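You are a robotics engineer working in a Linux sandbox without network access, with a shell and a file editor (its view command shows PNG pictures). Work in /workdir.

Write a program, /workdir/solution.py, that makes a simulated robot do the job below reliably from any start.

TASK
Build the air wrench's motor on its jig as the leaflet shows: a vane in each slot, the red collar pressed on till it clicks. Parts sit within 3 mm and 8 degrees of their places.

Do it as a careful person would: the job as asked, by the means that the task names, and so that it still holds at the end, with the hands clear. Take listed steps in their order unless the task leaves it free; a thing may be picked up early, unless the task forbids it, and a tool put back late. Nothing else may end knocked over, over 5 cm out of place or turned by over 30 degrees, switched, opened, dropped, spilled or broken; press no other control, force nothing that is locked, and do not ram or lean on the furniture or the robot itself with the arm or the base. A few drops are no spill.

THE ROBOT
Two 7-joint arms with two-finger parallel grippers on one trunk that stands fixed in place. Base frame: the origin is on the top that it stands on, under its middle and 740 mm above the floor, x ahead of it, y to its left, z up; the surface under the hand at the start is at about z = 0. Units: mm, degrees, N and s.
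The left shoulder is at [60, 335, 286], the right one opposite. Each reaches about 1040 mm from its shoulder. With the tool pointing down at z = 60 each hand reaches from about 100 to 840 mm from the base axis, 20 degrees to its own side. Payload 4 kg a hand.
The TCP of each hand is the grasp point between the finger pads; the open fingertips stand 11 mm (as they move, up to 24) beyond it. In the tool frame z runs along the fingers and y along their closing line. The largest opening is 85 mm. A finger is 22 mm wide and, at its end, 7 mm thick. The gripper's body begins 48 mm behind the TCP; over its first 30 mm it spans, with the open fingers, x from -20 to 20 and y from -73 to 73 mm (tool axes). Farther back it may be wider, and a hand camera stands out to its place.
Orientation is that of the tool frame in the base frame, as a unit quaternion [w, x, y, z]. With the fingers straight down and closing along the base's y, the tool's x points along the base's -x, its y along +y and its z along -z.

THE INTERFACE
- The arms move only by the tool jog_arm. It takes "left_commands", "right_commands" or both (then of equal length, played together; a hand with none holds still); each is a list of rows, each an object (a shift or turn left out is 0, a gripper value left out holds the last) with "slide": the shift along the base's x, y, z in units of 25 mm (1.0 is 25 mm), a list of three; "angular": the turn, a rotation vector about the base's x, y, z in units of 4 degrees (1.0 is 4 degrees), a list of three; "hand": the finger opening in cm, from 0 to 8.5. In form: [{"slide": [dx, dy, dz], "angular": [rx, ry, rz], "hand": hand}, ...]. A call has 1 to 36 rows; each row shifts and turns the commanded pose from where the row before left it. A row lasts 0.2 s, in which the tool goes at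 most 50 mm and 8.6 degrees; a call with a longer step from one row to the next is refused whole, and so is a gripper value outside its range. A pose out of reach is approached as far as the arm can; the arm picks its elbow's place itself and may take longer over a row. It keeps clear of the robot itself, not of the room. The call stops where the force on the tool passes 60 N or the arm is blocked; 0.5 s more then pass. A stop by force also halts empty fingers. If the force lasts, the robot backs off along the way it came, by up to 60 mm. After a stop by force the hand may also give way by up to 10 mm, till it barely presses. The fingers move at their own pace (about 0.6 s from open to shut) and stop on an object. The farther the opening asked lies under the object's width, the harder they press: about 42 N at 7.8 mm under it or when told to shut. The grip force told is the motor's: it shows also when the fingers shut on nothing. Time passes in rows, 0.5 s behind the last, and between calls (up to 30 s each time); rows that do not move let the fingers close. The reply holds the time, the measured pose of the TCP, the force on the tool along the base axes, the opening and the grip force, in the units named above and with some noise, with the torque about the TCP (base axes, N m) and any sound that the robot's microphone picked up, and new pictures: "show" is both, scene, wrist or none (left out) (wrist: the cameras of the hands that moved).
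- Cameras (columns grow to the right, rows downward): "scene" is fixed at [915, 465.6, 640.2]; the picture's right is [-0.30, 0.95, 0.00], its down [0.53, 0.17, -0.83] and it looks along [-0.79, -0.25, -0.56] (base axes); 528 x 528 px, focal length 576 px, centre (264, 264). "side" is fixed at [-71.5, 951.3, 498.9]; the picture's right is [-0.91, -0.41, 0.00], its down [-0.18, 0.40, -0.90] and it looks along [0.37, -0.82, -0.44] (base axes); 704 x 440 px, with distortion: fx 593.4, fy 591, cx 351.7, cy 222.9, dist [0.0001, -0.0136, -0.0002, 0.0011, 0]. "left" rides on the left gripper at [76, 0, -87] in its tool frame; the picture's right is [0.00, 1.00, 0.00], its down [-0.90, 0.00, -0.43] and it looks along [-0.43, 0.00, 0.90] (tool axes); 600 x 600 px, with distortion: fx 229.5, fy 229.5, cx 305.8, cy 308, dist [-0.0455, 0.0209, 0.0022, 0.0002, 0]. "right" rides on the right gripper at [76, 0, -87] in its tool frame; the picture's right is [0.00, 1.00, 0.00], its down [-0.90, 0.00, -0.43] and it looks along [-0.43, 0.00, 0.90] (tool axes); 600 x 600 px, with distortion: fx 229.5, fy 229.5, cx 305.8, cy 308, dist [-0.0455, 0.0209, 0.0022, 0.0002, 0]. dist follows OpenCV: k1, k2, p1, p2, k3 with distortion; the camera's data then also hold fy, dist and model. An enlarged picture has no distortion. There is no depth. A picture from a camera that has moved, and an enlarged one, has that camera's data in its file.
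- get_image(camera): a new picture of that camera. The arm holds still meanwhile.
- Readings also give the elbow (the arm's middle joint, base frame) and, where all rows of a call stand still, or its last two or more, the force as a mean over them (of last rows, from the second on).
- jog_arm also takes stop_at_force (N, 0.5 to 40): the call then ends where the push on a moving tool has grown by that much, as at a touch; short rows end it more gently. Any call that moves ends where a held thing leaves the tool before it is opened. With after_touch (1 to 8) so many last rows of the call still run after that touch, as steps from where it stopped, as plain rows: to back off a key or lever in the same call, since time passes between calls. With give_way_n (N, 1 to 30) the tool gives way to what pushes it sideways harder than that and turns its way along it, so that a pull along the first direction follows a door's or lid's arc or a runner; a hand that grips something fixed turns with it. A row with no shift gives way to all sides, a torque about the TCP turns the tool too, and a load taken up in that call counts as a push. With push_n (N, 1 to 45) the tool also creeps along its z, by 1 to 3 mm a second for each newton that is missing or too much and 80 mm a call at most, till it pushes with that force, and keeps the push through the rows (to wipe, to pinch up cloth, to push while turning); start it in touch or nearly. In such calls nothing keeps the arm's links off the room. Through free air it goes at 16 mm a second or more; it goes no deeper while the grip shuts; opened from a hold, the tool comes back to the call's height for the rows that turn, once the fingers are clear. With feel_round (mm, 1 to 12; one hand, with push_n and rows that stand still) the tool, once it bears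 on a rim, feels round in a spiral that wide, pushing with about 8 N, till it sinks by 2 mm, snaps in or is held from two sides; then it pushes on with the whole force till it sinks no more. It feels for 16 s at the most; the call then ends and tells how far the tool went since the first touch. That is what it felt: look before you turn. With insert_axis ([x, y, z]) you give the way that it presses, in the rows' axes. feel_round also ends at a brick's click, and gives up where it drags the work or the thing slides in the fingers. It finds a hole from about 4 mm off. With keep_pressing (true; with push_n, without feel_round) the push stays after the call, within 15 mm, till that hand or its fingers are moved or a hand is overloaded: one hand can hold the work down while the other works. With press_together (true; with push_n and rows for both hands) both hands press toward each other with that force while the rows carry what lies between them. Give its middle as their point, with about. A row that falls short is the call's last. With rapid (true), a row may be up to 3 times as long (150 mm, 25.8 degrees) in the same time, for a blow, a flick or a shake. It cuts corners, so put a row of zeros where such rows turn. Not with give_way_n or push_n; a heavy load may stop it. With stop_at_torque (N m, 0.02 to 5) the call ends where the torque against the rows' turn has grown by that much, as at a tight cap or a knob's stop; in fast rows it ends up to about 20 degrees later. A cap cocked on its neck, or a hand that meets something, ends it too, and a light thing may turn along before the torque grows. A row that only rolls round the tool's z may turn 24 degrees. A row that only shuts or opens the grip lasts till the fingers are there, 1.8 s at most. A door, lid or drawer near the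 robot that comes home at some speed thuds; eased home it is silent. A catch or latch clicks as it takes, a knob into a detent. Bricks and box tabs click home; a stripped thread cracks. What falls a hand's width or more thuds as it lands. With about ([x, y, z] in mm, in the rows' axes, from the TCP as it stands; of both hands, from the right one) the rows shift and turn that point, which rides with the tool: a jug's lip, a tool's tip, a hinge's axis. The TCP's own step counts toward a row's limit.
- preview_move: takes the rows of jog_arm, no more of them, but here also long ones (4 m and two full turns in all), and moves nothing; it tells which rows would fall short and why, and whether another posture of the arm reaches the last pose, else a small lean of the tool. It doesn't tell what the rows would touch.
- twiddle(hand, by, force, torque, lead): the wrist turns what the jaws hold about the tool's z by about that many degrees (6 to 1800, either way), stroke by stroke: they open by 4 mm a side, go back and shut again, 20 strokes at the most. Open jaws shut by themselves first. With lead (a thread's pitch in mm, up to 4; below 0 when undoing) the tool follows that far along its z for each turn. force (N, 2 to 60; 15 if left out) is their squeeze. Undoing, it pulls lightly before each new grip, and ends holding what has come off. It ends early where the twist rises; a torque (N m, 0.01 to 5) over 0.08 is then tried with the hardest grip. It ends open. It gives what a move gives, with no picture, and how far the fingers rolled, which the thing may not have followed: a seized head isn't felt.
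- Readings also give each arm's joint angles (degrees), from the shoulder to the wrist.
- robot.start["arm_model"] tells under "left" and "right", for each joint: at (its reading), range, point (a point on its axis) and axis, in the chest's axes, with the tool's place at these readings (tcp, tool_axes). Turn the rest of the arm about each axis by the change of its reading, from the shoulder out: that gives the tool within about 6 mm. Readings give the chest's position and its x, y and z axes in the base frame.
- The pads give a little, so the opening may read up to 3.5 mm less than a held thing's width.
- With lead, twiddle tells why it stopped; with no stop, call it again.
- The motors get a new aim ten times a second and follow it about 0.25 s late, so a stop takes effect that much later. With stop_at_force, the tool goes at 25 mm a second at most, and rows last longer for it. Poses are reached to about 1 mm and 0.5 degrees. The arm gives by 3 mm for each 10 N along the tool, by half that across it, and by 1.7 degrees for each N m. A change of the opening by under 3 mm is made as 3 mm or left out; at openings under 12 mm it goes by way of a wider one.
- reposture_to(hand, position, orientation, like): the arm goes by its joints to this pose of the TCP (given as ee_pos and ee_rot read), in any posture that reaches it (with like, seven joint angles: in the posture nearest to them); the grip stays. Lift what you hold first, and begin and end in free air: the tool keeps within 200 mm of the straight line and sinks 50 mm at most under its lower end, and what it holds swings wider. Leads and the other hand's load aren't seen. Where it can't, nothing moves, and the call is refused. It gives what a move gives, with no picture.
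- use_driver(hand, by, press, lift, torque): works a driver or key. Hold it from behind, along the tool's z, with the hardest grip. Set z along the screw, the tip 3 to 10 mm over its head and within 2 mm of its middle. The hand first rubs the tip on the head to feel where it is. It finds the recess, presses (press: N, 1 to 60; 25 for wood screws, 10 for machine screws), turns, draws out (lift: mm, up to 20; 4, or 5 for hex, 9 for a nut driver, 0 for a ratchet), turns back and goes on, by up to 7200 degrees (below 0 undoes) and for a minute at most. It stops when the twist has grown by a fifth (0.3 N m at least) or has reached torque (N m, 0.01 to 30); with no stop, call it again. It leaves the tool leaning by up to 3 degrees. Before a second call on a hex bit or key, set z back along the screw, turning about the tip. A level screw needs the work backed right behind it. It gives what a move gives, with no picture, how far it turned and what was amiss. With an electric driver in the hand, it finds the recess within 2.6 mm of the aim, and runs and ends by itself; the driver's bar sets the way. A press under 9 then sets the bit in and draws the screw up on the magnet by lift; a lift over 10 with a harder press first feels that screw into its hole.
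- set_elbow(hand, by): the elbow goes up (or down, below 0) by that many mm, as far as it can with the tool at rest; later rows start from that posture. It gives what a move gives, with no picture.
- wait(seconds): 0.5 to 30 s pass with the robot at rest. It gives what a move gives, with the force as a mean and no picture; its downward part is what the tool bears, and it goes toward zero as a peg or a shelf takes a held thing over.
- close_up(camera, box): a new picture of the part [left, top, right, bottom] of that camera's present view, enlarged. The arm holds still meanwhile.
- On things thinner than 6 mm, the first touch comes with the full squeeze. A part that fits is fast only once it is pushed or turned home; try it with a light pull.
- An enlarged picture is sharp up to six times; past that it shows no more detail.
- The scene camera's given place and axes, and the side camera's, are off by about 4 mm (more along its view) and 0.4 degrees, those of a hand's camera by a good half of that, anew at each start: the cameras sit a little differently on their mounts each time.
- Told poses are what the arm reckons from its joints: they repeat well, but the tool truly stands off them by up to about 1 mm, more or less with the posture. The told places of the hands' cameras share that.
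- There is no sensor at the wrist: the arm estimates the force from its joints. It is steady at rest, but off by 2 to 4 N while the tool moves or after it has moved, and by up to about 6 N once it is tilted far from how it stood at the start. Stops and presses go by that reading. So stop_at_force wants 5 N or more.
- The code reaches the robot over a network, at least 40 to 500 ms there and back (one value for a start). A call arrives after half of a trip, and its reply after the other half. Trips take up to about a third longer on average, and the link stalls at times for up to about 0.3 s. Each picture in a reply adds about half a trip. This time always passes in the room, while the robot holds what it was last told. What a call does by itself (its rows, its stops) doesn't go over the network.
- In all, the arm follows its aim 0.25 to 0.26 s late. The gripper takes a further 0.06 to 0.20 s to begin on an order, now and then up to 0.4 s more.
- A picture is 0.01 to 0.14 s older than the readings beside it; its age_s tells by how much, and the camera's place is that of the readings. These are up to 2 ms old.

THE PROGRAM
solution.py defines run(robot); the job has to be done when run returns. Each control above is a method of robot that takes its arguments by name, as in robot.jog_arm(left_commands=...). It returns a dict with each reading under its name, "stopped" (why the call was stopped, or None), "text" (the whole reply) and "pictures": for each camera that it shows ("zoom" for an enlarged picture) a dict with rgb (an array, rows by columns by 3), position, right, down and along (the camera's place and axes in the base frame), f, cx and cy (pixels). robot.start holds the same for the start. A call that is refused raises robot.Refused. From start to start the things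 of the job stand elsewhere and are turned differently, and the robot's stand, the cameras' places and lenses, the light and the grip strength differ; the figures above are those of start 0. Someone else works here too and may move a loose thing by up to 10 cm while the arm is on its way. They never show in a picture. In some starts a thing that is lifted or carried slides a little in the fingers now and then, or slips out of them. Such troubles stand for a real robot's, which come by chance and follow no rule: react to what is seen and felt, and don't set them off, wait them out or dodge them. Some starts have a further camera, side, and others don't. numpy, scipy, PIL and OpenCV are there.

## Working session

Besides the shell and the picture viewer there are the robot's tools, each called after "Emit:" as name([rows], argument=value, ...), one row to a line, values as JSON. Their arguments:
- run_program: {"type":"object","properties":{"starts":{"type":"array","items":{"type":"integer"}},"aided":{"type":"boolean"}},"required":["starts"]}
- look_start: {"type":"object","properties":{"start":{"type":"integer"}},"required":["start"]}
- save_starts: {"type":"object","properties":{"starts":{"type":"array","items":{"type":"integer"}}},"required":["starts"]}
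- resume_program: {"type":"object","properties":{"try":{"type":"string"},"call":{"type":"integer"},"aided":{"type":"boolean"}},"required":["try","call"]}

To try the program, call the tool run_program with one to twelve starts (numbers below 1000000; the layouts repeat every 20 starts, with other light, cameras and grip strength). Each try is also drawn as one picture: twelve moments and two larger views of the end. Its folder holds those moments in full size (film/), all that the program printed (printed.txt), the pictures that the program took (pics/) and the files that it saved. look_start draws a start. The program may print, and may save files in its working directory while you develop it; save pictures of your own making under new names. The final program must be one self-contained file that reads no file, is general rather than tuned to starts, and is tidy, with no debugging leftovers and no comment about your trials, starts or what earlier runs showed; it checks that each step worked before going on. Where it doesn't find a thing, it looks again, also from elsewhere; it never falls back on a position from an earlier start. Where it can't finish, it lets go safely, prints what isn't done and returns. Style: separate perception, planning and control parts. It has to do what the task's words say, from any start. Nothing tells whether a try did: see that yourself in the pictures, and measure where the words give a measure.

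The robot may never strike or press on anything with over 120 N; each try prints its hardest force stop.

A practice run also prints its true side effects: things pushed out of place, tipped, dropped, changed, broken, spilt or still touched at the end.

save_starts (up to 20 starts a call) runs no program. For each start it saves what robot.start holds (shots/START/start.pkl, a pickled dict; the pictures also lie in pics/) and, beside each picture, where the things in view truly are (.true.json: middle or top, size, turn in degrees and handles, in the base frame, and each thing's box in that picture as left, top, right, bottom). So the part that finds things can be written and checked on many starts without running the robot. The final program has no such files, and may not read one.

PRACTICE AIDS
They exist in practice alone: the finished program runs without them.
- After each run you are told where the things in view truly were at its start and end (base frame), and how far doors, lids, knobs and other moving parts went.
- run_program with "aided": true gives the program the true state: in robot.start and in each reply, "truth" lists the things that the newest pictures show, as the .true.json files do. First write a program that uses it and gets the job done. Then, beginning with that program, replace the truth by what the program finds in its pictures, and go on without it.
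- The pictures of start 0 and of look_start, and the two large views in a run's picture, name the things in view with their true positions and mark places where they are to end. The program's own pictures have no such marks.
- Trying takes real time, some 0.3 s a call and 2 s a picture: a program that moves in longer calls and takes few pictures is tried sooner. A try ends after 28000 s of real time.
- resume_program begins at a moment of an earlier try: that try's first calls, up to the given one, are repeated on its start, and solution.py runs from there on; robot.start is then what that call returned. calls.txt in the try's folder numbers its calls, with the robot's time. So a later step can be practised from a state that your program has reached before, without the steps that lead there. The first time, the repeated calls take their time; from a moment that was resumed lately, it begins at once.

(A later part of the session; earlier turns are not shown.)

```bash
cd /workdir && cat src/42_job.py
```

```text
# ======================================================================================
# Control: the job
# ======================================================================================

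class Job:
    TRIES = 20
    NUDGES = ((0, 0), (0, 0), (0.7, 0), (-0.7, 0), (0, 0.7), (0, -0.7))    # in the tool's x and y, after each miss
    PAST_GATE = 4.5
    PRESSING_FORCE = 50.0
    SHAFT_GAP = 15.5      # the opening with which the fingers press beside the shaft

    def __init__(self, robot):
        self.crew = Crew(robot)
        self.bench, self.scout = self.crew.bench, Scout(self.crew)
        # What went wrong with the present part: bad tool poses, counts of mishaps, and where it was lost.
        self.shunned, self.misses, self.last_seen = [], Counter(), None

    def do(self):
        self.scout.survey()
        for part in self.bench.parts:
            self.build_in(part)

    def build_in(self, part):
        self.shunned, self.misses = [], Counter()
        for arm in self.crew.arms.values():
            arm.clicked = False
        for _ in range(self.TRIES):
            note("==", part.kind.name, part.angle, checkpoint(self))
            try:
                if part.pose is None:
                    self.find(part)
                if not part.inserted:
                    self.bring(part)
                if part.inserted:
                    self.secure(self.crew.arms[self.crew.busy], part)
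                    part.built = True
                    return
            except Setback as setback:
                print(f"{part.kind.name}: {setback}")
                note("SETBACK", setback)
                self.take_stock(part)
        raise Unfinished(f"the {part.kind.name} won't go in")

    def lose(self, part, where):
        part.pose, part.inserted, self.last_seen = None, False, where
        self.misses["lost"] += 1

    def find(self, part):
        """Looks for a part that is lost. A push fit may turn out to be started in its seat."""
        self.misses["search"] += 1
        self.scout.search(part.kind.middle(self.last_seen), fell=self.misses["slip"] > 0 or self.misses["lost"] > 1,
                          mistaken=self.misses["search"] % 4 == 0)
        if part.kind is CYLINDER and part.fallen and part.pose[:3, 2] @ self.last_seen[:3, 2] < 0:
            part.pose = CYLINDER.turned_over(part.pose)    # its ends look alike from the side
        part.inserted = (part.kind.pressed and not part.fallen and self.bench.off_seat(part, part.pose) < 2.5
                         and part.pose[2, 3] < mouth_of(part.kind) - 2)

    def take_stock(self, part):
        """After a setback: if the part has left the fingers, makes out where to look for it first."""
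        arm = self.crew.holder()
        if arm is None or arm.grips(arm.load_width):
            return
        where, arm.load = arm.pose @ arm.held, None
        self.misses["slip"] += 1
        if self.bench.off_seat(part, where) < 5 and not part.kind.pressed:
            part.pose, part.inserted = where, True
        elif part.fallen or apart(where, part.pose) > (80 if part.kind in (DOWEL, VANE) else 30):    # a pocket catches these
            self.lose(part, where)
        arm.grip(arm.load_width + RELEASE_GAP)

    @contextmanager
    def making_for(self, arm, tool):
        """If the moves in this block don't get through, the tool pose isn't planned for again."""
        try:
            yield
        except Setback:
            if arm.load is None or arm.grips(arm.load_width):
                self.shunned.append((arm.side, tool))
            raise

    def planner(self, part, arm=None):
        reaches = self.crew.reaches if arm is None else {arm.side: arm.reach}
        return Planner(self.bench, part, reaches, self.crew.busy, self.shunned)

    def plan_onward(self, arm, to_motor):
        """The best way on for the part as it sits in the fingers, or None."""
        return self.planner(arm.load, arm).from_hand(Grasp(arm.pose @ arm.held, arm.held, arm.load_width), to_motor)

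    def bring(self, part):
        """Takes the part into the motor or, if it can't go there as it is held, to where it can be taken better."""
        arm = self.crew.holder() or self.take(part)
        ready = self.misses["gate"] < 5 if part.kind is DOWEL else self.misses["gate"] < 3 and not part.fallen
        plan = self.plan_onward(arm, to_motor=True) if ready else None
        if plan is None:
            self.put_down(arm)
            self.misses["gate"] = 0
        else:
            self.insert(arm, plan)

    def secure(self, arm, part):
        """Presses the part home if it is a push fit, and makes sure that it sits as it should."""
        there = not part.kind.pressed or self.press_home(arm, part)
        pose = self.scout.check_seat(arm, part, fell=self.misses["slip"] > 0) if there else None
        if pose is None:
            self.lose(part, self.bench.seat(part))
            raise Setback("it isn't in the motor")
        part.pose = pose
        if not is_home(part.kind, pose):
            part.inserted, part.pose = False, upright(origin(pose), heading(pose))
            raise Setback("it stands proud")
        if part.kind is VANE and self.bench.off_seat(part, pose) > LEEWAY and self.misses["bedding"] < 2:
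            self.misses["bedding"] += 1
            self.bed_vanes(arm)

    def bed_vanes(self, arm):
        """If a vane stands too far out of its slot, turns the rotor by its shaft till the bore has pushed it in."""
        by = bedding_turn(self.scout.check_vanes(arm))
        if not by:
            return
        tool = pressing_pose(self.bench, self.bench.part(ROTOR), ROTOR.width, arm.reach, arm.aim)
        tool = raised(tool, DOWEL.top + 1.5 - ROTOR.top)
        self.crew.travel(arm, raised(tool, 20), ROTOR.width + RELEASE_GAP)
        tool[:2, 3] = self.scout.sight(arm, "shaft")[:2, 3]
        arm.glide(raised(tool, 9))
        turned = arm.twiddle(by) if arm.feel_along(straight(arm.aim, tool, 2)) else 0.0
        if abs(wrapped(turned, ROTOR.period)) >= 6:    # it has stuck between two slots
            turned += arm.twiddle(-np.fmod(turned, ROTOR.period))
        note("bedded", by, turned)
        self.bench.turn_rotor(ROTOR.period * round(turned / ROTOR.period))
        arm.rise(TRAVEL_HEIGHT)
        self.scout.check_vanes(arm)

    def take(self, part):
        """Picks the part up, if possible so that it can go straight into the motor. Gives the arm that has it."""
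        plan = self.planner(part).from_bench() if self.misses["grasp"] < 3 else None
        if plan is None:
            self.shunned, self.misses["grasp"] = [], 0
            self.shove(part)
            raise Setback("there is no way to take it")
        note("plan", plan.side, round(plan.cost, 1), "lean", round(180 - tilt_of(plan.grasp.tool)), round(180 - tilt_of(plan.place)), "width", plan.grasp.width, plan.opening, "goal", origin(plan.goal), round(tilt_of(plan.goal)))
        arm, grasp = self.crew.use(plan.side), plan.grasp
        with self.making_for(arm, grasp.tool):
            self.crew.travel(arm, hover_over(part.kind, grasp, plan.opening), plan.opening)
            if not self.crew.could_carry(arm, part, plan):
                raise Setback("the arm couldn't carry it from there")
        if not part.fallen:
            pose = self.scout.confirm(arm, part)
            if pose is None:
                self.lose(part, part.pose)
                raise Setback("it isn't where it was")
            if angle_between(pose, part.pose) > 12:
                part.pose = pose
                raise Setback("it is turned another way")
            grasp = replace(grasp, pose=pose)
        part.pose = grasp.pose
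        with self.making_for(arm, grasp.tool):
            self.close_on(arm, part, grasp, plan.opening)
        arm.load, arm.held, arm.load_width = part, grasp.held.copy(), grasp.width
        arm.held[[0, 2], 3] = (inverse(arm.pose) @ part.pose)[[0, 2], 3]
        note("ref", reference(self, arm))
        arm.rise(arm.shape().at(arm.aim).bottom + 20)
        return arm

    def shove(self, part):
        """Pushes a fallen part to where there is more room around it. It has to be looked for afterwards."""
        push = self.planner(part).shove() if part.fallen else None
        self.lose(part, part.pose)
        if push is not None:
            side, start, end = push
            note("shove", side, origin(start), origin(end))
            arm = self.crew.use(side)
            self.crew.travel(arm, raised(start, 25), 0)
            arm.feel_along(straight(arm.aim, start, 3) + straight(start, end, 5))
            self.last_seen = shift(*(origin(arm.pose) - origin(start))[:2]) @ self.last_seen
            arm.rise(TRAVEL_HEIGHT)

    def close_on(self, arm, part, grasp, opening):
        """Comes down around the part and shuts the fingers. For a thin one they first feel for what it lies on."""
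        tool, thin = grasp.tool, part.fallen and part.kind in (DOWEL, VANE)
        advance = gripper_shape(opening).at(tool).bottom - gripper_shape(grasp.width).at(tool).bottom    # as they shut
        near, lowest = raised(tool, 3), raised(tool, -(advance + 2.5) * thin)
        self.misses["grasp"] += 1
        arm.glide(raised(hover_over(part.kind, grasp, opening), 6 - HOVER))
        touched = not arm.feel_along(straight(arm.aim, near, 4) + straight(near, lowest, 1))
        if touched or thin:
            note("touch", touched, "at", arm.pose[2, 3] - tool[2, 3], "advance", advance)
            if arm.pose[2, 3] > tool[2, 3] + 1.5:
                self.lose(part, part.pose)
                raise Setback("the fingers met something on their way down")
            arm.jog([raised(arm.pose, advance + 0.3)])
        arm.grip(0)
        if not arm.grips(grasp.width):
            arm.grip(opening)
            self.lose(part, part.pose)
            raise Setback("the fingers didn't close on it")
        self.misses["grasp"] = self.misses["search"] = 0

    def put_down(self, arm):
        """Puts the part on a free spot of the bench, upright if possible, to be taken anew."""
        part, plan = arm.load, self.plan_onward(arm, to_motor=False)
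        if plan is None:
            raise Unfinished(f"there is no place to put the {part.kind.name} down")
        note("put down", origin(plan.goal), round(tilt_of(plan.goal)), "lean", round(180 - tilt_of(plan.place)))
        with self.making_for(arm, plan.place):
            self.crew.travel(arm, raised(plan.place, 14))
        self.lower(arm, raised(plan.goal, -5))
        note("lowered", origin(arm.pose @ arm.held), origin(plan.goal))
        if part.kind is ROTOR and part.fallen and tilt_of(plan.goal) < 3 and (arm.pose @ arm.held)[2, 3] > 7:
            arm.held = arm.held @ END_FOR_END
            arm.rise(20)
            raise Setback("its long end is down")
        if part.kind.period == 360 and abs(tilt_of(plan.goal) - 90) < 3 and tilt_of(plan.place) < 160:
            self.regrip(arm, plan.goal)
            return
        self.let_go(arm, upright(origin(plan.goal), heading(plan.goal)))
        if tilt_of(plan.goal) > 3:
            self.lose(part, plan.goal)

    def regrip(self, arm, pose):
        """Takes a new, upright hold of a round part that rests on its rim. The fingers keep it from rolling away."""
        part, arm.load = arm.load, None
        tool = pointing_down(part.kind.middle(pose) + [0, 0, tip_reach(arm.load_width) - 4], heading(arm.aim))
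        self.lose(part, pose)
        arm.grip(arm.load_width + 6)
        arm.glide(tool, 4)
        arm.grip(0)
        if not arm.grips(arm.load_width):
            raise Setback("it has rolled out from between the fingers")
        part.pose, arm.load, arm.held = pose, part, inverse(tool) @ pose

    def insert(self, arm, plan):
        """Takes the part in the fingers down into the motor and lets it go."""
        part, kind = arm.load, arm.load.kind
        tool = lookouts(self.bench, arm.reach, kind, plan.goal, arm.held)[(self.misses["look"] + self.misses["gate"]) % 4]
        self.misses["look"] += 1
        with self.making_for(arm, plan.place):
            self.crew.travel(arm, raised(tool, 16))
            from_above = self.scout.view_of_load(arm)
            arm.glide(tool)
        self.scout.check_hold(arm, [from_above])
        plan = self.plan_onward(arm, to_motor=True)
        if plan is None or angle_between(plan.place, arm.aim) > 25:
            raise Setback("it has slid in the fingers and needs another way in")
        goal = plan.goal
        way = gates(self.bench, part, goal, {mark: self.scout.sight(arm, mark) for mark in MARKS[kind]})
        self.misses["look"] -= 1
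        arm.glide(raised(way[0], (arm.aim @ arm.held)[2, 3] - way[0][2, 3]) @ inverse(arm.held), 20)
        for number, gate in enumerate(way):
            self.pass_gate(arm, number, gate, goal[2, 3])
        last = raised(way[-1], goal[2, 3] - way[-1][2, 3])
        if not kind.pressed:
            self.set_down(arm, last, 1.5 if goal[2, 3] < kind.seat + 1 else 0.0)
        note("lowered", origin(arm.pose @ arm.held), origin(last))
        self.let_go(arm, last)
        part.inserted = True

    def lower(self, arm, pose, force=Arm.TOUCH):
        """Takes the part in the fingers down to this pose, unless that needs more than the force."""
        tool = pose @ inverse(arm.held)
        if arm.aim[2, 3] > tool[2, 3] + 0.3:
            sideways = length((origin(tool) - origin(arm.aim))[:2])
            near = blend(tool, arm.aim, min(1.0, 3.0 / apart(tool, arm.aim)))
            arm.feel_along(straight(arm.aim, near, 1.5 if sideways > 1.5 else 4) + straight(near, tool, 0.8), force)

    def pass_gate(self, arm, name, gate, lowest):
        """Takes the part through one narrow place, and makes sure that it is through."""
        nudge = self.NUDGES[self.misses[name] % len(self.NUDGES)]
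        gate = shift(*(nudge[0] * direction(heading(arm.aim) + 180) + nudge[1] * direction(heading(arm.aim) + 90))) @ gate
        kind, above, below = arm.load.kind, (arm.aim @ arm.held)[2, 3] - gate[2, 3], gate[2, 3] - lowest
        # It lines up early, for the dowel is loose in its hole and easiest to set upright from high up.
        for height in [above - 8] * int(above > 13) + [2]:
            self.lower(arm, raised(gate, height))
        # What goes on the shaft gets its whole push before it is judged: drawn back, it might take the rotor along.
        pushes = [(self.PAST_GATE, 1.8, Arm.TOUCH)] * int(self.PAST_GATE <= below and kind not in (BEARING, COLLAR))
        crosswise = kind is DOWEL and tilt_of(arm.held) < 155    # a push would squeeze it out of the fingertips
        for depth, enough, force in pushes + [(below, 1.0, 2 * Arm.TOUCH)] * (kind.pressed and not crosswise):
            self.lower(arm, raised(gate, -depth), force)
            if self.highest_edge(arm) > gate[2, 3] - enough:
                self.misses.update([name, "gate"])
                self.draw_out(arm)
                raise Setback("it didn't go in")

    def highest_edge(self, arm):
        """The height of the held part's underside. A wide one swings in the fingers before anything is felt."""
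        if arm.load.kind.period != 360 and not arm.load.fallen:
            return (arm.pose @ arm.held)[2, 3]
        pose = self.scout.check_hold(arm)
        return pose[2, 3] + min(PIN_OFFSET, arm.load.kind.width / 2) * np.sin(np.radians(tilt_of(pose)))

    def set_down(self, arm, pose, beyond):
        """Lowers the part to this pose, or up to beyond it till it touches."""
        self.lower(arm, raised(pose, -beyond))
        if self.highest_edge(arm) > pose[2, 3] + 1.5:
            arm.feel_round()
            note("felt", origin(arm.pose @ arm.held), origin(pose))
            if self.highest_edge(arm) > pose[2, 3] + 1.5:
                self.misses["gate"] += 1
                self.draw_out(arm)
                raise Setback("it sticks on its way down")

    def let_go(self, arm, pose):
        arm.load.pose, arm.load = pose, None
        arm.grip(arm.load_width + RELEASE_GAP)
        arm.rise(TRAVEL_HEIGHT)

    def draw_out(self, arm):
        """Sets the part upright and lifts it clear."""
        pose = arm.aim @ arm.held
        level = upright(origin(pose) + [0, 0, 3], heading(pose))
        arm.follow(straight(arm.aim, level @ inverse(arm.held), 1))
        arm.rise(TRAVEL_HEIGHT - 6)

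    def press_home(self, arm, part):
        """Presses a part down to its seat with the fingertips. Tells whether they found it started there."""
        kind = part.kind
        opening = 0.0 if kind is DOWEL else self.SHAFT_GAP
        home = pressing_pose(self.bench, part, opening, arm.reach, arm.aim @ turn(z=70 * self.misses["press"]))
        self.crew.travel(arm, raised(home, TRAVEL_HEIGHT - kind.top), opening)
        if kind is not DOWEL:
            home[:2, 3] = self.scout.sight(arm, "shaft")[:2, 3]
        arm.glide(raised(home, TRAVEL_HEIGHT - 4 - kind.top))
        touched = not arm.feel_along(straight(arm.aim, raised(home, -3), 1.5))
        note("touch", arm.pose[2, 3] - home[2, 3])
        started = touched and kind.seat + arm.pose[2, 3] - home[2, 3] < mouth_of(kind) - 0.7
        lowest = home[2, 3] - 3
        proud = arm.press(self.PRESSING_FORCE, lowest, lowest if kind is COLLAR else home[2, 3] + 1) - home[2, 3] if started else -3
        note("pressed", proud, arm.clicked)
        arm.rise(TRAVEL_HEIGHT)
        if proud > LEEWAY or (kind is COLLAR and started and not arm.clicked):
            self.misses["press"] += 1
            raise Setback("it isn't home yet")
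        return proud > -3

    def clear(self):
        """Takes the hands away, after putting down what they still hold."""
        arm = self.crew.holder()
        if arm is not None:
            try:
                self.put_down(arm)
            except (Setback, Unfinished) as reason:
                print(f"Setting it down where it is: {reason}.")
        if arm is not None and arm.load is not None:
            arm.feel_along(straight(arm.aim, raised(arm.aim, -arm.shape().at(arm.aim).bottom), 4))
            self.let_go(arm, arm.pose @ arm.held)
        for arm in self.crew.arms.values():
            if not arm.parked:
                self.crew.park(arm)


def run(robot):
    job = Job(robot)
    for step in (job.do, job.clear):
        try:
            step()
        except Exception as reason:    # whatever stops the job, the hands are still to be cleared
            print(f"Stopped: {reason}.")
            note(__import__("traceback").format_exc())
    left = [part.kind.name for part in job.bench.parts if not part.built]
    print("Not built in: " + ", ".join(left) + "." if left else "The motor is built.")
```

```bash
cd /workdir && for f in runs/0[5-7]*/log.txt; do awk -v f=$f '/^==/{k=$2" "$3} /^felt/{print f, k, $0}' $f; done | cut -c1-200; ls -d runs/0[5-7]* | wc -l
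```

```text
runs/050_start1/log.txt cylinder 0.0 felt [295.84 158.87  41.08] [295.04 159.55  42.  ]
runs/050_start4/log.txt cylinder 0.0 felt [195.57 107.53  41.32] [195.07 109.07  42.  ]
runs/050_start7/log.txt cylinder 0.0 felt [294.69 159.34  40.59] [295.09 160.02  42.  ]
runs/055_start10/log.txt cylinder 0.0 felt [293.53 159.91  41.68] [295.1  159.13  42.  ]
runs/055_start12/log.txt cylinder 0.0 felt [ 307.35 -173.6    41.1 ] [ 306.91 -173.69   42.  ]
runs/055_start13/log.txt cylinder 0.0 felt [294.97 158.54  41.49] [294.71 160.65  42.  ]
runs/055_start9/log.txt bronze end felt [244.85   9.6   29.35] [244.84  10.17  30.  ]
runs/055_start9/log.txt cylinder 0.0 felt [245.29   9.82  41.03] [244.97  10.13  42.  ]
runs/056_start19/log.txt cylinder 0.0 felt [244.83   8.3   41.55] [245.16  10.13  42.  ]
runs/063_start125/log.txt cylinder 0.0 felt [244.74   7.87  40.32] [245.04  10.11  42.  ]
runs/063_start126/log.txt cylinder 0.0 felt [245.92   8.44  40.73] [245.38  10.33  42.  ]
runs/063_start129/log.txt bronze end felt [244.24   9.71  29.89] [244.88  10.39  30.  ]
runs/066_start142/log.txt cylinder 0.0 felt [294.98 158.58  40.74] [294.44 160.09  42.  ]
runs/066_start147/log.txt bronze end felt [295.91 160.37  29.06] [295.25 160.81  30.  ]
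runs/066_start158/log.txt rotor 30 felt [296.63 160.86  34.27] [295.04 160.9   33.  ]
runs/068_start154/log.txt cylinder 0.0 felt [246.12   9.45  40.48] [245.55  10.21  42.  ]
runs/070_start157/log.txt cylinder 0.0 felt [245.55   9.56  41.22] [244.23   9.62  42.  ]
runs/070_start159/log.txt cylinder 0.0 felt [244.77   8.52  41.11] [244.69   9.62  42.  ]
runs/071_start146/log.txt bronze end felt [244.9    9.3   28.83] [245.22   9.76  30.  ]
runs/071_start146/log.txt cylinder 0.0 felt [246.09   8.39  41.38] [245.25   9.48  42.  ]
runs/071_start149/log.txt bronze end felt [245.23   8.36  28.82] [245.56   9.13  30.  ]
runs/071_start172/log.txt cylinder 0.0 felt [ 307.06 -172.72   41.31] [ 308.83 -172.49   42.  ]
runs/071_start178/log.txt cylinder 0.0 felt [295.97 159.78  41.81] [294.39 160.66  42.  ]
runs/076_start165/log.txt bronze end felt [245.02   9.41  29.61] [244.63  10.33  30.  ]
runs/076_start165/log.txt cylinder 0.0 felt [245.27   9.    41.13] [244.22  10.15  42.  ]
runs/077_start168/log.txt cylinder 0.0 felt [294.96 259.84  40.44] [295.22 260.17  42.  ]
runs/077_start169/log.txt bronze end felt [245.09   9.05  28.77] [245.1   10.47  30.  ]
runs/077_start170/log.txt cylinder 0.0 felt [293.77 160.87  40.92] [294.25 160.75  42.  ]
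runs/078_start175/log.txt bronze end felt [245.56  10.76  29.36] [244.85  10.51  30.  ]
runs/078_start177/log.txt alloy end felt [245.45   8.33  89.76] [245.09  10.2   89.  ]
runs/078_start192/log.txt cylinder 0.0 felt [ 308.5  -172.68   40.8 ] [ 307.88 -173.24   42.  ]
88
```

```bash
cd /workdir && cat src/40_arm.py
```

```text
# ======================================================================================
# Control: one arm and its camera
# ======================================================================================

class Setback(Exception):
    """A step went wrong in a way that another try may mend."""


class Arm:
    MOST_ROWS = 36
    TOUCH = 7.0    # the growth in force that counts as a touch
    AXIAL_GIVE, SIDE_GIVE, OUTWARD_GIVE = 0.3, 0.15, 0.1    # mm for each N

    def __init__(self, robot, side):
        self.robot, self.side = robot, side
        start = robot.start
        second_joint = np.array(start["arm_model"][side]["point"][1])
        self.reach = Reach(start["chest position"] + second_joint @ np.array(start["chest axes"]))
        self._read(start)
        self.aim, self._readings = self.pose, 1    # the commanded pose, from which rows count
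        self.load, self.held = None, None          # the part in the fingers, and its pose in the tool frame
        self.load_width = 0.0
        self.parked = self.clicked = False
        self.camera = Camera(self)

    def _read(self, reply):
        w, x, y, z = reply[f"{self.side}_ee_rot"]
        self.pose = shift(*reply[f"{self.side}_ee_pos"])
        self.pose[:3, :3] = Rotation.from_quat([x, y, z, w]).as_matrix()
        self.opening = float(reply[f"{self.side}_gripper_width"])
        self.force = np.array(reply[f"{self.side}_wrist_force"], float)
        self.joints, self.elbow = reply[f"{self.side}_joint angles"], reply[f"{self.side}_elbow"]

    @property
    def roll(self):
        """The tool's turn against the arm, on the side of 0 on which the last joint stands."""
        by_joint = 180 + self.joints[6] * (1 if self.side == "right" else -1)
        return by_joint + wrapped(self.reach.roll(self.pose) - by_joint)

    def shape(self):
        """The hand with its load, in the tool frame."""
        hand = hand_shape(float(np.clip(round(self.opening), 0, 85)))
        return hand if self.load is None else hand + part_shape(self.load.kind).at(self.held)

    def _rows(self, poses):
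        return [{"slide": ((origin(pose) - origin(before)) / 25).tolist(),
                 "angular": (rotation_vector(pose @ inverse(before)) / 4).tolist()}
                for before, pose in zip([self.aim] + poses, poses)]

    def can_follow(self, poses, excused=0.0):
        """Whether the arm reaches all the poses, but for the excused share at their beginning."""
        every = -(-len(poses) // (self.MOST_ROWS - 1))
        rows = self._rows(poses[::-every][::-1])
        short = re.search(r"fall short\D*([\d, ]*)", self.robot.preview_move(**{f"{self.side}_commands": rows})["text"])
        return short is None or max(map(int, re.findall(r"\d+", short[1])), default=np.inf) <= excused * len(rows)

    def jog(self, poses, opening=None, **options):
        """Takes the tool through the poses, a row for each, till it is stopped. Gives the last reply."""
        poses = [row for before, pose in zip([self.aim] + poses, poses) for row in straight(before, pose, 45)]
        for first in range(0, len(poses), self.MOST_ROWS):
            chunk = poses[first:first + self.MOST_ROWS]
            rows = self._rows(chunk)
            if opening is not None:
                rows[0]["hand"] = min(opening, 85.0) / 10
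            reply = self.robot.jog_arm(**{f"{self.side}_commands": rows}, **options)
            self._read(reply)
            self.clicked |= any(sound in reply["text"] for sound in ("click", "snap"))
            self.aim, self._readings = (self.pose, 1) if reply["stopped"] else (chunk[-1], self._readings)
            if self.load is not None and not self.grips(self.load_width):
                raise Setback("it slipped out of the fingers")
            if reply["stopped"]:
                break
        return reply

    def is_at(self, pose):
        return apart(self.pose, pose) < 2.5 and angle_between(self.pose, pose) < 2.0

    def follow(self, poses, opening=None):
        """Takes the tool through poses in free air."""
        goal = poses[-1]
        stopped = self.jog(poses, opening)["stopped"]
        if not self.is_at(goal):
            self.aim, self._readings = self.pose, 1
            if not stopped and apart(self.pose, goal) < 25:
                stopped = self.jog(straight(self.aim, goal, 4))["stopped"]
        if stopped or not self.is_at(goal):
            self.aim = self.pose
            raise Setback(f"the {self.side} arm didn't get through: {stopped or 'out of reach'}")
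        # The commanded pose isn't told; each reading scatters about it.
        self._readings = min(self._readings + 1, 6)
        self.aim = blend(self.aim, self.pose, 1 / self._readings)

    def glide(self, goal, step=12.0):
        """A straight move through free air that ends slowly, for the arm is exact only when slow."""
        near = blend(goal, self.aim, min(1.0, 3.0 / max(apart(goal, self.aim), 1e-6)))
        self.follow(straight(self.aim, near, step) + straight(near, goal, 1.0))

    def feel_along(self, poses, force=TOUCH):
        """A slow move that ends at a touch. Tells whether it got to the end untouched."""
        return not self.jog(poses, stop_at_force=force)["stopped"] and self.is_at(poses[-1])

    def rise(self, height):
        """Goes straight up, slowly at first, till the hand and its load are above this height."""
        by = height - self.shape().at(self.aim).bottom
        if by > 0:
            first = raised(self.aim, min(by, 12))
            self.follow(straight(self.aim, first, 4) + (straight(first, raised(self.aim, by), 12) if by > 12 else []))

    def raise_elbow(self):
        """The elbow sinks to one side as the tool turns; this brings it back up."""
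        lack = self.reach.elbow_height(self.pose) - self.elbow[2]
        if lack > 20:
            self._read(self.robot.set_elbow(hand=self.side, by=float(lack - 4)))

    def unwind(self):
        """Goes back to the plain posture; the tool strays meanwhile and needs room."""
        x, y, z, w = Rotation.from_matrix(self.aim[:3, :3]).as_quat().tolist()
        try:
            self._read(self.robot.reposture_to(hand=self.side, position=origin(self.aim).tolist(), orientation=[w, x, y, z],
                                               like=[float(angle) for angle in self.reach.joints(self.aim)]))
        except self.robot.Refused:
            return
        self.aim, self._readings = self.pose, 1

    def grip(self, opening):
        self.jog([self.aim], opening)

    def grips(self, width):
        """Whether the fingers stand as far apart as they would on a thing of this width."""
        return abs(self.opening - width + 0.4) < min(2.5, width / 2)

    def twiddle(self, by):
        """Turns what stands between the fingers about the vertical, and lets it go. Gives how far it went."""
        reply = self.robot.twiddle(hand=self.side, by=-float(by))
        self._read(reply)
        self.aim, self._readings = self.pose, 1
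        return -float(reply["fingers rolled"])

    def feel_round(self):
        """From a touch, lets the load find its way down in a small spiral."""
        self.jog([self.aim] * 2, push_n=10.0, feel_round=3.0, insert_axis=[0, 0, -1])
        self.aim, self._readings = raised(self.pose, -10 * self.AXIAL_GIVE), 0

    def press(self, force, lowest, home):
        """From a touch, pushes straight down with up to this force. Gives the height that the TCP reached.

        It ends early at a click, at the lowest height, or when the tool stands still at or below home.
        Under load the arm gives upward and outward from its shoulder; the aim makes up for both.
        """
        start, rest, outward = origin(self.pose), self.force, direction(self.reach.azimuth(self.pose))
        heights = [np.inf, np.inf, start[2]]
        for _ in range(30):
            load, bottomed = self.force - rest, heights[-1] < home and heights[-3] - heights[-1] < 0.4
            if self.clicked or bottomed or load[2] > force - 2 or heights[-1] < lowest:
                break
            more = min(force - load[2], 8.0)
            stray = (origin(self.pose) - start - self.SIDE_GIVE * load) * [1, 1, 0]
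            step = -more * (self.OUTWARD_GIVE * outward + [0, 0, self.AXIAL_GIVE]) - 0.5 * stray
            stopped = self.jog(straight(self.aim, shift(*step) @ self.aim, 1.2))["stopped"]
            heights.append(self.pose[2, 3])
            if stopped:
                break
        self.jog(straight(self.aim, shift(*(start + [0, 0, 1] - origin(self.aim))) @ self.aim, 2.5))
        return min(heights)


class Camera:
    """The camera on an arm's hand."""
    SHARPEST = 6.0    # the greatest enlargement that shows more

    def __init__(self, arm):
        self.arm, self.correction = arm, np.eye(4)
        self.jig = None    # the jig's pose as this arm reckons it; the two arms differ a little
        self.latest = self._wide(arm.robot.start)
        self.mount = inverse(arm.pose) @ self.latest.told

    def _wide(self, reply):
        view = View(reply["pictures"][self.arm.side], self.correction)
        view.hide(gripper_shape(round(self.arm.opening)).at(self.arm.pose).outlines)
        return view

    def wide(self):
        self.latest = self._wide(self.arm.robot.get_image(camera=self.arm.side))
        return self.latest

    def close(self, point, size):
        """An enlarged picture that shows about size mm around the point."""
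        pose, lens = self.arm.pose @ self.mount @ self.correction, self.latest
        side = min(lens.rgb.shape[:2])
        depth = max((point - origin(pose)) @ pose[:3, 2], 20.0)
        span = int(np.clip(size * lens.focal[0] / depth, side / self.SHARPEST, side))
        left, top = np.clip(lens.project(point, pose) - span / 2, 0, side - span).astype(int).tolist()
        reply = self.arm.robot.close_up(camera=self.arm.side, box=[left, top, left + span, top + span])
        return View(reply["pictures"]["zoom"], self.correction, lens.mat)


class Crew:
    """The two arms at the bench: one works while the other is parked."""

    def __init__(self, robot):
        self.arms = {side: Arm(robot, side) for side in ("left", "right")}
        self.reaches = {side: arm.reach for side, arm in self.arms.items()}
        self.bench = Bench([reach.shoulder for reach in self.reaches.values()])
        self.busy = None

    def holder(self):
        return next((arm for arm in self.arms.values() if arm.load is not None), None)

    def obstacles(self, arm, load=None):
        others = [other.shape().at(other.pose) for other in self.arms.values() if other is not arm]
        return self.bench.things(without=load or arm.load) + others

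    def _route(self, arm, goal):
        return route(arm.reach, arm.aim, arm.roll, goal, arm.shape(), self.obstacles(arm), arm.load is not None)

    def travel(self, arm, goal, opening=None):
        """Takes the tool to the goal, above all that stands on the bench."""
        way = self._route(arm, goal)
        if way is not None and (abs(arm.joints[2]) > 75 or not arm.can_follow(way[0] + way[1])):
            self._unwind(arm)
            way = self._route(arm, goal)
            way = way if way is not None and arm.can_follow(way[0] + way[1]) else None
        if way is None:
            raise Setback(f"the {arm.side} arm has no way there")
        arm.follow(way[0], opening)
        arm.raise_elbow()
        if way[1]:
            arm.follow(way[1])

    def could_carry(self, arm, part, plan):
        """Whether the arm, from just above the part, can lift it and has a way on; with a fallen one, in its present posture."""
        pick, goal = plan.grasp.tool, raised(plan.place, 20)
        body = hand_shape(plan.grasp.width) + part_shape(part.kind).at(plan.grasp.held)
        way = route(arm.reach, pick, arm.roll, goal, body, self.obstacles(arm, part), False)
        lift = straight(arm.aim, raised(pick, TRAVEL_HEIGHT + 5), 35)
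        return way is not None and arm.can_follow([pick] + way[0] + way[1] if part.fallen else lift)

    def _unwind(self, arm):
        """Sorts the arm's joints out, high up and where its upper arm stands nearly upright."""
        azimuths = np.arange(-45, 100, 20) * np.sign(arm.reach.shoulder[1])
        for azimuth in sorted(azimuths, key=lambda each: abs(each - arm.reach.azimuth(arm.aim))):
            tool = arm.reach.tool_at(azimuth, 340, 290, np.clip(arm.roll, 45, 315))
            if arm.shape().at(tool).gaps(self.obstacles(arm), far=60).min() < 60:
                continue
            way = self._route(arm, tool)
            if way is not None and arm.can_follow(way[0] + way[1], excused=0.5):    # a joint may start at its end
                arm.follow(way[0] + way[1])
                arm.raise_elbow()
                arm.unwind()
                return

    def park(self, arm):
        """Swings the arm out to its own side, as far as there is room; by a low way, if there is one."""
        azimuths = np.array([85, 60, 35, 10, -15, -35]) * np.sign(arm.reach.shoulder[1])
        for ceiling, azimuth, (out, height) in product((400, np.inf), azimuths, ((360, 220), (290, 200), (230, 200))):
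            tool = arm.reach.tool_at(azimuth, out, height, np.clip(arm.roll, 100, 260))
            way = self._route(arm, tool) if arm.shape().at(tool).gaps(self.obstacles(arm)).min() >= 20 else None
            if way is not None and max(pose[2, 3] for pose in way[0]) < ceiling:
                self.travel(arm, tool)
                if abs(arm.joints[2]) > 12:
                    arm.unwind()
                arm.parked = True
                return
        raise Setback(f"there is no room to park the {arm.side} arm")

    def use(self, side):
        """The arm of this side, with the other one out of its way."""
        for other in self.arms.values():
            if other.side != side and not other.parked:
                self.park(other)
        arm, self.busy = self.arms[side], side
        arm.parked = False
        if arm.camera.jig is not None:
            self.bench.fixtures["jig"] = arm.camera.jig
        return arm
```

```bash
cd /workdir && for f in runs/0[5-7]*/log.txt; do l=$(grep '^== collar' $f | tail -1 | grep -o 'rot([^)]*)\|all([^)]*)\|cyl([^)]*)\|bro([^)]*)' | sed 's/([^ ]* /(/' | tr '\n' ' '); [ -n "$l" ] && echo "${f:5:13} $l"; done | column -c 200; cat dev/verdict.py | head -40
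```

```text
"""verdict.py RUNGLOB: the true end state as last logged, vanes' radial offsets, setbacks"""
import sys,glob,re,pickle,numpy as np
for d in sorted(glob.glob(f'/workdir/runs/{sys.argv[1]}*')):
    L=open(d+'/log.txt').read().split('\n')
    last=[l for l in L if l.startswith('== collar') or l.startswith('== bearing')]
    if not last: print(d[14:],'UNFINISHED'); continue
    l=max(last[::-1],key=lambda l:l.count('van('))
    rot=re.search(r'rot\((-?\d+),(-?\d+)',l); c=np.array([int(rot[1]),int(rot[2])])
    v=[round(float(np.hypot(*(np.array([int(a),int(b)])-c)))-11.6,1) for a,b in re.findall(r'van\((-?\d+),(-?\d+)',l)]
    print(d[14:],v,'bedded' if any(x.startswith('bedded') for x in L) else '', 'Fmax',max(max(abs(float(x)) for x in m.split(',')) for m in re.findall(r' F \[([^\]]*)\]','\n'.join(L))))bash: column: command not found
```

```bash
cd /workdir && grep -B6 -h '^felt' runs/07*/log.txt | grep -v close_up | cut -c1-250 | sed 's/q \[[^]]*\]//' | head -70
```

```text
  #169 t259.7 r n6 {'stop_at_force': 7.0}  [244.3, 6.4, 123.5] F [0.6, 1.5, -2.9] g 36.6 w 58.1   
  #170 t262.6 r n11 {'stop_at_force': 7.0}  [244.4, 6.4, 93.8] F [0.1, 1.3, -4.7] g 36.5 w 58.1   
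  #171 t264.4 r n5 {'stop_at_force': 7.0}  [244.3, 6.5, 90.4] F [1.6, 0.5, -5.4] g 36.4 w 58.1  stopped in row 5 (right hand): TOUCH 
hold [-5.52 -0.2  46.77] moved [ 0.32 -0.41  0.27] [ 0.44  0.59 -1.97] fit 0.85 true ([0.7, 0.0, -1.0], 0) tilt 0.32
  #173 t273.9 r n2 {'push_n': 10.0, 'feel_round': 3.0, 'insert_axis': [0, 0, -1]}  [246.4, 6.3, 88.2] F [-0.4, -0.1, -0.7] g 36.7 w 58.1  stopped in row 2 (right hand): it sank and bears again, or is held from two sides
felt [245.55   9.56  41.22] [244.23   9.62  42.  ]
--
  #190 t279.7 r n6 {'stop_at_force': 7.0}  [238.7, 9.1, 134.3] F [1.2, -1.2, -6.5] g 38.3 w 57.7  stopped in row 3 (right hand): TOUCH 
  #191 t283.1 r n14 {'stop_at_force': 7.0}  [238.7, 8.1, 95.0] F [0.7, -0.3, -6.5] g 37.7 w 57.7   
  #192 t284.6 r n5 {'stop_at_force': 7.0}  [238.9, 8.4, 91.5] F [1.3, -1.0, -6.8] g 37.7 w 57.7  stopped in row 5 (right hand): TOUCH 
hold [-15.     0.93  46.16] moved [-0.62  0.29 -0.44] [ 0.   -1.21 -1.33] fit 0.88 true ([0.3, -0.5, -1.1], 0) tilt 1.17
  #194 t301.5 r n2 {'push_n': 10.0, 'feel_round': 3.0, 'insert_axis': [0, 0, -1]}  [237.7, 6.7, 89.1] F [1.7, -0.1, -4.5] g 37.2 w 57.4  stopped in row 2 (right hand): it sank and bears again, or is held from two sid
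felt [244.77   8.52  41.11] [244.69   9.62  42.  ]
--
  #116 t171.3 r n6 {'stop_at_force': 7.0}  [243.0, 12.5, 119.5] F [-0.8, -1.5, -1.9] g 41.0 w 57.3   
  #117 t175.5 r n17 {'stop_at_force': 7.0}  [242.5, 12.3, 63.5] F [-0.4, -0.4, -1.7] g 41.1 w 57.3   
  #118 t177.5 r n6 {'stop_at_force': 7.0}  [242.7, 12.5, 60.5] F [0.6, -0.5, -2.3] g 40.6 w 57.3  stopped in row 6 (right hand): TOUCH 
hold [ 3.65  0.34 28.68] moved [-0.3   0.17  0.21] [ 0.04 -1.37  3.88] fit 0.94 true ([-0.6, -0.3, -0.7], 1) tilt 1.12
  #120 t189.6 r n2 {'push_n': 10.0, 'feel_round': 3.0, 'insert_axis': [0, 0, -1]}  [242.5, 10.9, 57.6] F [-0.5, -0.8, -2.7] g 41.4 w 57.3  stopped in row 2 (right hand): it sank and bears again, or is held from two si
felt [244.9    9.3   28.83] [245.22   9.76  30.  ]
--
  #174 t265.7 r n6 {'stop_at_force': 7.0}  [244.8, 10.2, 121.9] F [-0.6, -0.2, -3.5] g 42.9 w 58.0   
  #175 t268.6 r n11 {'stop_at_force': 7.0}  [244.7, 11.0, 92.8] F [-1.1, -1.6, -2.7] g 42.2 w 58.0   
  #176 t270.4 r n5 {'stop_at_force': 7.0}  [244.4, 10.8, 88.6] F [-0.1, -0.4, -2.2] g 42.8 w 58.0  stopped in row 5 (right hand): TOUCH 
hold [-2.88  0.5  45.05] moved [-0.37  0.5  -0.66] [-0.1  -0.73 -0.08] fit 0.94 true ([0.9, 0.0, -1.0], 0) tilt 0.87
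  #178 t279.7 r n2 {'push_n': 10.0, 'feel_round': 3.0, 'insert_axis': [0, 0, -1]}  [246.0, 9.8, 86.5] F [-2.7, -1.3, -0.2] g 43.1 w 58.0  stopped in row 2 (right hand): it sank and bears again, or is held from two sides
felt [246.09   8.39  41.38] [245.25   9.48  42.  ]
--
  #128 t202.4 l n6 {'stop_at_force': 7.0}  [245.4, 9.9, 122.4] F [-0.1, 0.4, -2.4] g 31.1 w 58.0   
  #129 t206.8 l n18 {'stop_at_force': 7.0}  [245.2, 10.1, 64.3] F [2.6, -0.5, -1.7] g 31.9 w 58.0   
  #130 t208.7 l n6 {'stop_at_force': 7.0}  [245.3, 10.1, 58.9] F [3.5, 0.1, -2.6] g 31.6 w 58.0   
hold [-8.37  0.1  26.54] moved [ 0.97 -0.23 -0.38] [ 0.07  1.73 -0.18] fit 0.97 true ([-1.1, 0.2, -0.8], 2) tilt 1.83
  #132 t221.0 l n2 {'push_n': 10.0, 'feel_round': 3.0, 'insert_axis': [0, 0, -1]}  [245.5, 10.0, 56.6] F [2.4, -1.2, -0.3] g 31.7 w 58.0  stopped in row 2 (left hand): it sank and bears again, or is held from two side
felt [245.23   8.36  28.82] [245.56   9.13  30.  ]
--
  #203 t304.2 r n6 {'stop_at_force': 7.0}  [308.1, -171.4, 121.5] F [0.1, -0.3, -3.1] g 30.6 w 57.9   
  #204 t307.1 r n11 {'stop_at_force': 7.0}  [307.8, -171.7, 92.9] F [-0.1, 1.1, -3.3] g 30.9 w 57.9   
  #205 t308.4 r n5 {'stop_at_force': 7.0}  [308.1, -171.5, 90.3] F [0.5, 0.0, -4.7] g 30.0 w 57.9  stopped in row 3 (right hand): TOUCH 
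hold [-1.86  0.08 45.98] moved [0.09 0.1  0.09] [-0.16  0.18 -0.82] fit 0.95 true ([-0.4, -0.4, -1.2], 1) tilt 0.15
  #207 t315.9 r n2 {'push_n': 10.0, 'feel_round': 3.0, 'insert_axis': [0, 0, -1]}  [305.5, -171.9, 87.3] F [0.1, 0.0, -3.3] g 31.2 w 57.9  stopped in row 2 (right hand): it sank and bears again, or is held from two side
felt [ 307.06 -172.72   41.31] [ 308.83 -172.49   42.  ]
--
  #267 t520.5 r n6 {'stop_at_force': 7.0}  [289.7, 156.6, 122.6] F [1.1, -0.9, -5.8] g 44.2 w 57.2   
  #268 t523.7 r n11 {'stop_at_force': 7.0}  [289.5, 156.3, 94.1] F [1.3, -0.3, -4.2] g 44.6 w 57.2   
  #269 t525.8 r n5 {'stop_at_force': 7.0}  [289.7, 156.4, 91.4] F [0.9, 0.0, -2.3] g 45.0 w 57.2  stopped in row 5 (right hand): TOUCH 
hold [-10.55   0.14  46.13] moved [ 0.22  0.14 -0.6 ] [ 0.07  0.41 -1.03] fit 0.94 true ([-0.5, 0.4, -0.2], 0) tilt 0.55
  #271 t539.1 r n2 {'push_n': 10.0, 'feel_round': 3.0, 'insert_axis': [0, 0, -1]}  [291.1, 154.6, 88.6] F [1.3, 0.3, -1.7] g 44.6 w 57.2  stopped in row 2 (right hand): it sank and bears again, or is held from two side
felt [295.97 159.78  41.81] [294.39 160.66  42.  ]
--
  #125 t213.4 l n8 {'stop_at_force': 7.0}  [243.6, 11.9, 120.4] F [-0.4, -1.3, -2.4] g 37.1 w 57.7   
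  #126 t217.9 l n18 {'stop_at_force': 7.0}  [244.1, 11.3, 62.6] F [3.4, -1.3, -3.6] g 36.9 w 57.7   
  #127 t220.1 l n6 {'stop_at_force': 7.0}  [244.0, 11.3, 58.0] F [3.9, -1.9, -4.4] g 36.6 w 57.7  stopped in row 6 (left hand): TOUCH 
hold [-7.72 -0.06 25.46] moved [ 0.22  0.08 -0.52] [-0.71  1.33  0.21] fit 0.93 true ([-0.4, -0.5, 0.8], 1) tilt 1.64
  #129 t238.0 l n2 {'push_n': 10.0, 'feel_round': 3.0, 'insert_axis': [0, 0, -1]}  [244.2, 10.0, 56.2] F [5.2, 8.4, 5.3] g 35.7 w 57.3   ['the left tool went since the first touch: [-0.2, -1.1, -1.7]']
felt [245.02   9.41  29.61] [244.63  10.33  30.  ]
--
  #191 t345.5 r n6 {'stop_at_force': 7.0}  [244.4, 14.2, 124.7] F [0.1, 0.6, -3.2] g 36.7 w 58.1   
  #192 t348.5 r n11 {'stop_at_force': 7.0}  [244.5, 14.0, 95.4] F [0.6, 0.7, -3.4] g 36.8 w 58.1   
  #193 t350.6 r n5 {'stop_at_force': 7.0}  [244.1, 14.9, 91.0] F [-0.1, -0.6, -1.9] g 37.2 w 58.1  stopped in row 5 (right hand): TOUCH 
hold [ 3.02  0.36 47.58] moved [-0.54  0.54 -0.69] [-0.1  -0.96 -0.06] fit 0.91 true ([0.2, 0.4, -1.0], 1) tilt 1.28
  #195 t360.9 r n2 {'push_n': 10.0, 'feel_round': 3.0, 'insert_axis': [0, 0, -1]}  [245.7, 13.4, 88.6] F [-0.1, 1.2, -2.8] g 36.7 w 58.1  stopped in row 2 (right hand): it sank and bears again, or is held from two sides
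felt [245.27   9.    41.13] [244.22  10.15  42.  ]
--
  #253 t465.7 l n6 {'stop_at_force': 7.0}  [295.0, 259.6, 120.1] F [-3.4, 0.5, -3.3] g 41.6 w 58.0   
  #254 t468.8 l n11 {'stop_at_force': 7.0}  [295.5, 259.6, 91.0] F [-0.9, -0.9, -2.0] g 41.2 w 58.0   
  #255 t470.1 l n5 {'stop_at_force': 7.0}  [295.6, 259.7, 88.5] F [-2.5, -0.8, -1.4] g 41.6 w 58.0  stopped in row 2 (left hand): TOUCH 
hold [-1.15 -0.13 44.89] moved [-0.22 -0.32 -0.17] [ 0.35 -0.43 -1.33] fit 0.88 true ([-0.2, 0.5, -0.9], 1) tilt 0.28
  #257 t479.6 l n2 {'push_n': 10.0, 'feel_round': 3.0, 'insert_axis': [0, 0, -1]}  [295.1, 257.8, 85.3] F [-1.1, 0.8, -1.6] g 41.7 w 58.0  stopped in row 2 (left hand): it sank and bears again, or is held from two sid
felt [294.96 259.84  40.44] [295.22 260.17  42.  ]
--
```

```bash
cd /workdir && for f in runs/0[5-7]*/log.txt; do l=$(grep '^== collar' $f | tail -1 | grep -o 'rot([^)]*)\|all([^)]*)\|cyl([^)]*)\|bro([^)]*)' | sed 's/([^ ]* /(/; s/ t0//' | tr '\n' ' '); [ -n "$l" ] && echo "${f:5:13} $l"; done | paste - - ; grep -n "def gates" -A48 src/31_plans.py
```

```text
050_start1/lo bro(y2) rot(y0) cyl(y1) all(y1) 	050_start11/l bro(y-1) rot(y179) cyl(y-1) all(y0) 
050_start3/lo bro(y-0) rot(y180 t1) cyl(y-1) all(y-1) 	050_start4/lo bro(y2) rot(y121) cyl(y1) all(y1) 
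050_start7/lo bro(y1) rot(y0) cyl(y2) all(y2) 	050_start8/lo bro(y1) rot(y62) cyl(y2) all(y5) 
054_start15/l bro(y-0) rot(y-179) cyl(y1) all(y1) 	054_start17/l bro(y-0) rot(y59 t1) cyl(y-1) all(y-1) 
055_start10/l bro(y-0) rot(y-120 t1) cyl(y-1) all(y-1) 	055_start12/l bro(y0) rot(y118 t1) cyl(y-1) all(y-3) 
055_start13/l bro(y-0) rot(y-60) cyl(y-0) all(y-1) 	055_start5/lo bro(y0) rot(y-1) cyl(y0) all(y-2) 
055_start6/lo bro(y-1) rot(y59) cyl(y-2) all(y-4) 	055_start9/lo bro(y1) rot(y0 t1) cyl(y1) all(y1) 
056_start14/l bro(y-0) rot(y-61) cyl(y-1) all(y-0) 	056_start16/l bro(y0) rot(y-180) cyl(y-1) all(y-1) 
056_start18/l bro(y0) rot(y61) cyl(y1) all(y4) 	056_start19/l bro(y1) rot(y60) cyl(y2) all(y-0) 
057_start1/lo bro(y2) rot(y-0) cyl(y2) all(y1) 	061_start1/lo bro(y1) rot(y-2) cyl(y1) all(y3) 
063_start121/ bro(y0) rot(y-60) cyl(y1) all(y0) 	063_start124/ bro(y0) rot(y121) cyl(y1) all(y0) 
063_start125/ bro(y1) rot(y0) cyl(y0) all(y0) 	063_start126/ bro(y1) rot(y60) cyl(y0) all(y-1) 
063_start129/ bro(y-1) rot(y-1 t1) cyl(y-2) all(y-2) 	066_start140/ bro(y1) rot(y-119) cyl(y2) all(y2) 
066_start142/ bro(y2) rot(y60) cyl(y3) all(y-0) 	066_start143/ bro(y-0) rot(y-179) cyl(y1) all(y2) 
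066_start147/ bro(y-1) rot(y58) cyl(y-1) all(y0) 	066_start148/ bro(y-1) rot(y59) cyl(y-1) all(y-1) 
066_start158/ bro(y0) rot(y-179) cyl(y-1) all(y1) 	067_start143/ bro(y0) rot(y-179) cyl(y1) all(y2) 
068_start150/ bro(y0) rot(y-120) cyl(y-1) all(y-1) 	068_start151/ bro(y-0) rot(y-179) cyl(y1) all(y-0) 
068_start152/ bro(y0) rot(y121) cyl(y0) all(y0) 	068_start153/ bro(y0) rot(y-60) cyl(y1) all(y1) 
068_start154/ bro(y1) rot(y-60 t1) cyl(y1) all(y-0) 	069_start155/ bro(y1) rot(y-179) cyl(y1) all(y1) 
070_start141/ bro(y-0) rot(y-0) cyl(y-0) all(y-0) 	070_start144/ bro(y1) rot(y120 t1) cyl(y1) all(y1) 
070_start145/ bro(y-0) rot(y1) cyl(y1) all(y-0) 	070_start156/ bro(y0) rot(y-180) cyl(y-1) all(y-4) 
070_start157/ bro(y1) rot(y-1) cyl(y1) all(y2) 	070_start159/ bro(y1) rot(y58) cyl(y2) all(y0) 
071_start146/ bro(y0) rot(y60) cyl(y2) all(y0) 	071_start149/ bro(y-0) rot(y-1) cyl(y1) all(y-1) 
071_start163/ bro(y-0) rot(y180) cyl(y1) all(y2) 	071_start172/ bro(y-0) rot(y121) cyl(y1) all(y-0) 
071_start178/ bro(y1) rot(y-180) cyl(y0) all(y0) 	076_start160/ bro(y1) rot(y-120) cyl(y2) all(y2) 
076_start161/ bro(y0) rot(y-60) cyl(y1) all(y1) 	076_start162/ bro(y0) rot(y-120) cyl(y0) all(y0) 
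076_start164/ bro(y0) rot(y119 t1) cyl(y-1) all(y-2) 	076_start165/ bro(y1) rot(y-1) cyl(y1) all(y1) 
076_start166/ bro(y-1) rot(y60) cyl(y-2) all(y-2) 	077_start167/ bro(y0) rot(y0) cyl(y-1) all(y1) 
077_start168/ bro(y1) rot(y60) cyl(y2) all(y2) 	077_start169/ bro(y1) rot(y1) cyl(y1) all(y1) 
077_start170/ bro(y1) rot(y-119 t1) cyl(y1) all(y1) 	077_start171/ bro(y-0) rot(y180) cyl(y-1) all(y-1) 
077_start173/ bro(y-0) rot(y-120) cyl(y-1) all(y-1) 	078_start174/ bro(y-0) rot(y-60) cyl(y-0) all(y-1) 
078_start175/ bro(y-0) rot(y180) cyl(y-1) all(y-1) 	078_start177/ bro(y-1) rot(y11) cyl(y-2) all(y-5) 
078_start179/ bro(y1) rot(y60) cyl(y1) all(y-0) 	078_start192/ bro(y-0) rot(y118) cyl(y-0) all(y-0) 
078_start198/ bro(y-1) rot(y-180) cyl(y-1) all(y-1) 	
342:def gates(bench, part, goal, marks):
343-    """The narrow places on the way in, each as the pose in which the part's underside passes it.
344-
345-    marks holds the poses of what the part has to meet, as they were just measured.
346-    """
347-    def at(pose, z, yaw=heading(goal)):
348-        return upright([*origin(pose)[:2], z], yaw)
349-
350-    def over_dowel(yaw):
351-        return at(marks[DOWEL], DOWEL.top, yaw) @ shift(x=-PIN_OFFSET)
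352-
353-    kind = part.kind
354-    shoulder = ROTOR.seat + ROTOR_SHOULDER
355-    if kind is DOWEL:
356-        return [at(marks["jig"] @ shift(x=PIN_OFFSET), JIG_FLOOR)]
357-    if kind is BRONZE:
358-        return [over_dowel(heading(goal)), at(marks["jig"], JIG_RIM)]
359-    if kind is ROTOR:
360-        return [at(marks["plate"], BRONZE.top)]
361-    if kind is CYLINDER:
362-        # The bore is off centre: on the dowel's side it only just clears the rotor.
363-        return [over_dowel(heading(goal)), at(marks[ROTOR], shoulder) @ shift(x=0.7), at(marks["plate"], BRONZE.top)]
364-    if kind is VANE:
365-        wanted = heading(bench.jig) + part.angle
366-        slot = wrapped(heading(marks[ROTOR]) - wanted, ROTOR.period)
367-        room, lean = (0.0, 0.0) if abs(part.angle) < 60 else (0.3, VANE_LEAN)
368-        # Once it is in, the vane takes the rotor round to where the leaflet has it. Where the bore leaves room,
369-        # it leans out a little: when it lands it then rocks against the slot's bottom, not away from it.
370-        return [at(marks[ROTOR], z, wanted + off) @ shift(x=VANE_RADIUS + room) @ turn(y=out) @ turn(z=heading(goal) - wanted)
371-                for off, z, out in ((slot, shoulder, 0.0), (0.0, shoulder - 14, lean))]
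372-    if kind is ALLOY:
373-        # Once it is on, the plate sets the dowel upright.
374-        yaw = bearing_of(origin(marks[DOWEL]) - origin(marks["shaft"]))
375-        between = blend(at(marks["shaft"], DOWEL.top, yaw), over_dowel(yaw), 0.5)
376-        return [at(blend(at(marks["shaft"], 0, yaw), between, 0.5), ROTOR.top, yaw), between, at(marks["shaft"], ALLOY.seat + 2)]
377-    return [at(marks["shaft"], ROTOR.top)]
378-
379-
380-def bedding_turn(vanes):
381-    """The turn of the rotor that leaves the vanes well enough in; vanes tells for each slot angle how far one stands out.
382-
383-    The bore pushes them in on the dowel's side, but elsewhere they work outward as the rotor turns.
384-    """
385-    def standing_out(angle, out, by):
386-        course = [out]
387-        for turned in range(5, abs(by) + 1, 5):
388-            room = 0.5 - BORE_OFFSET * (1 - direction(angle + np.sign(by) * turned)[0])
389-            course.append(min(course[-1] + 5 * VANE_CREEP, room))
390-        return course[-1] if max(course) < 5.8 or not by else np.inf    # any farther, and it would leave its slot
```

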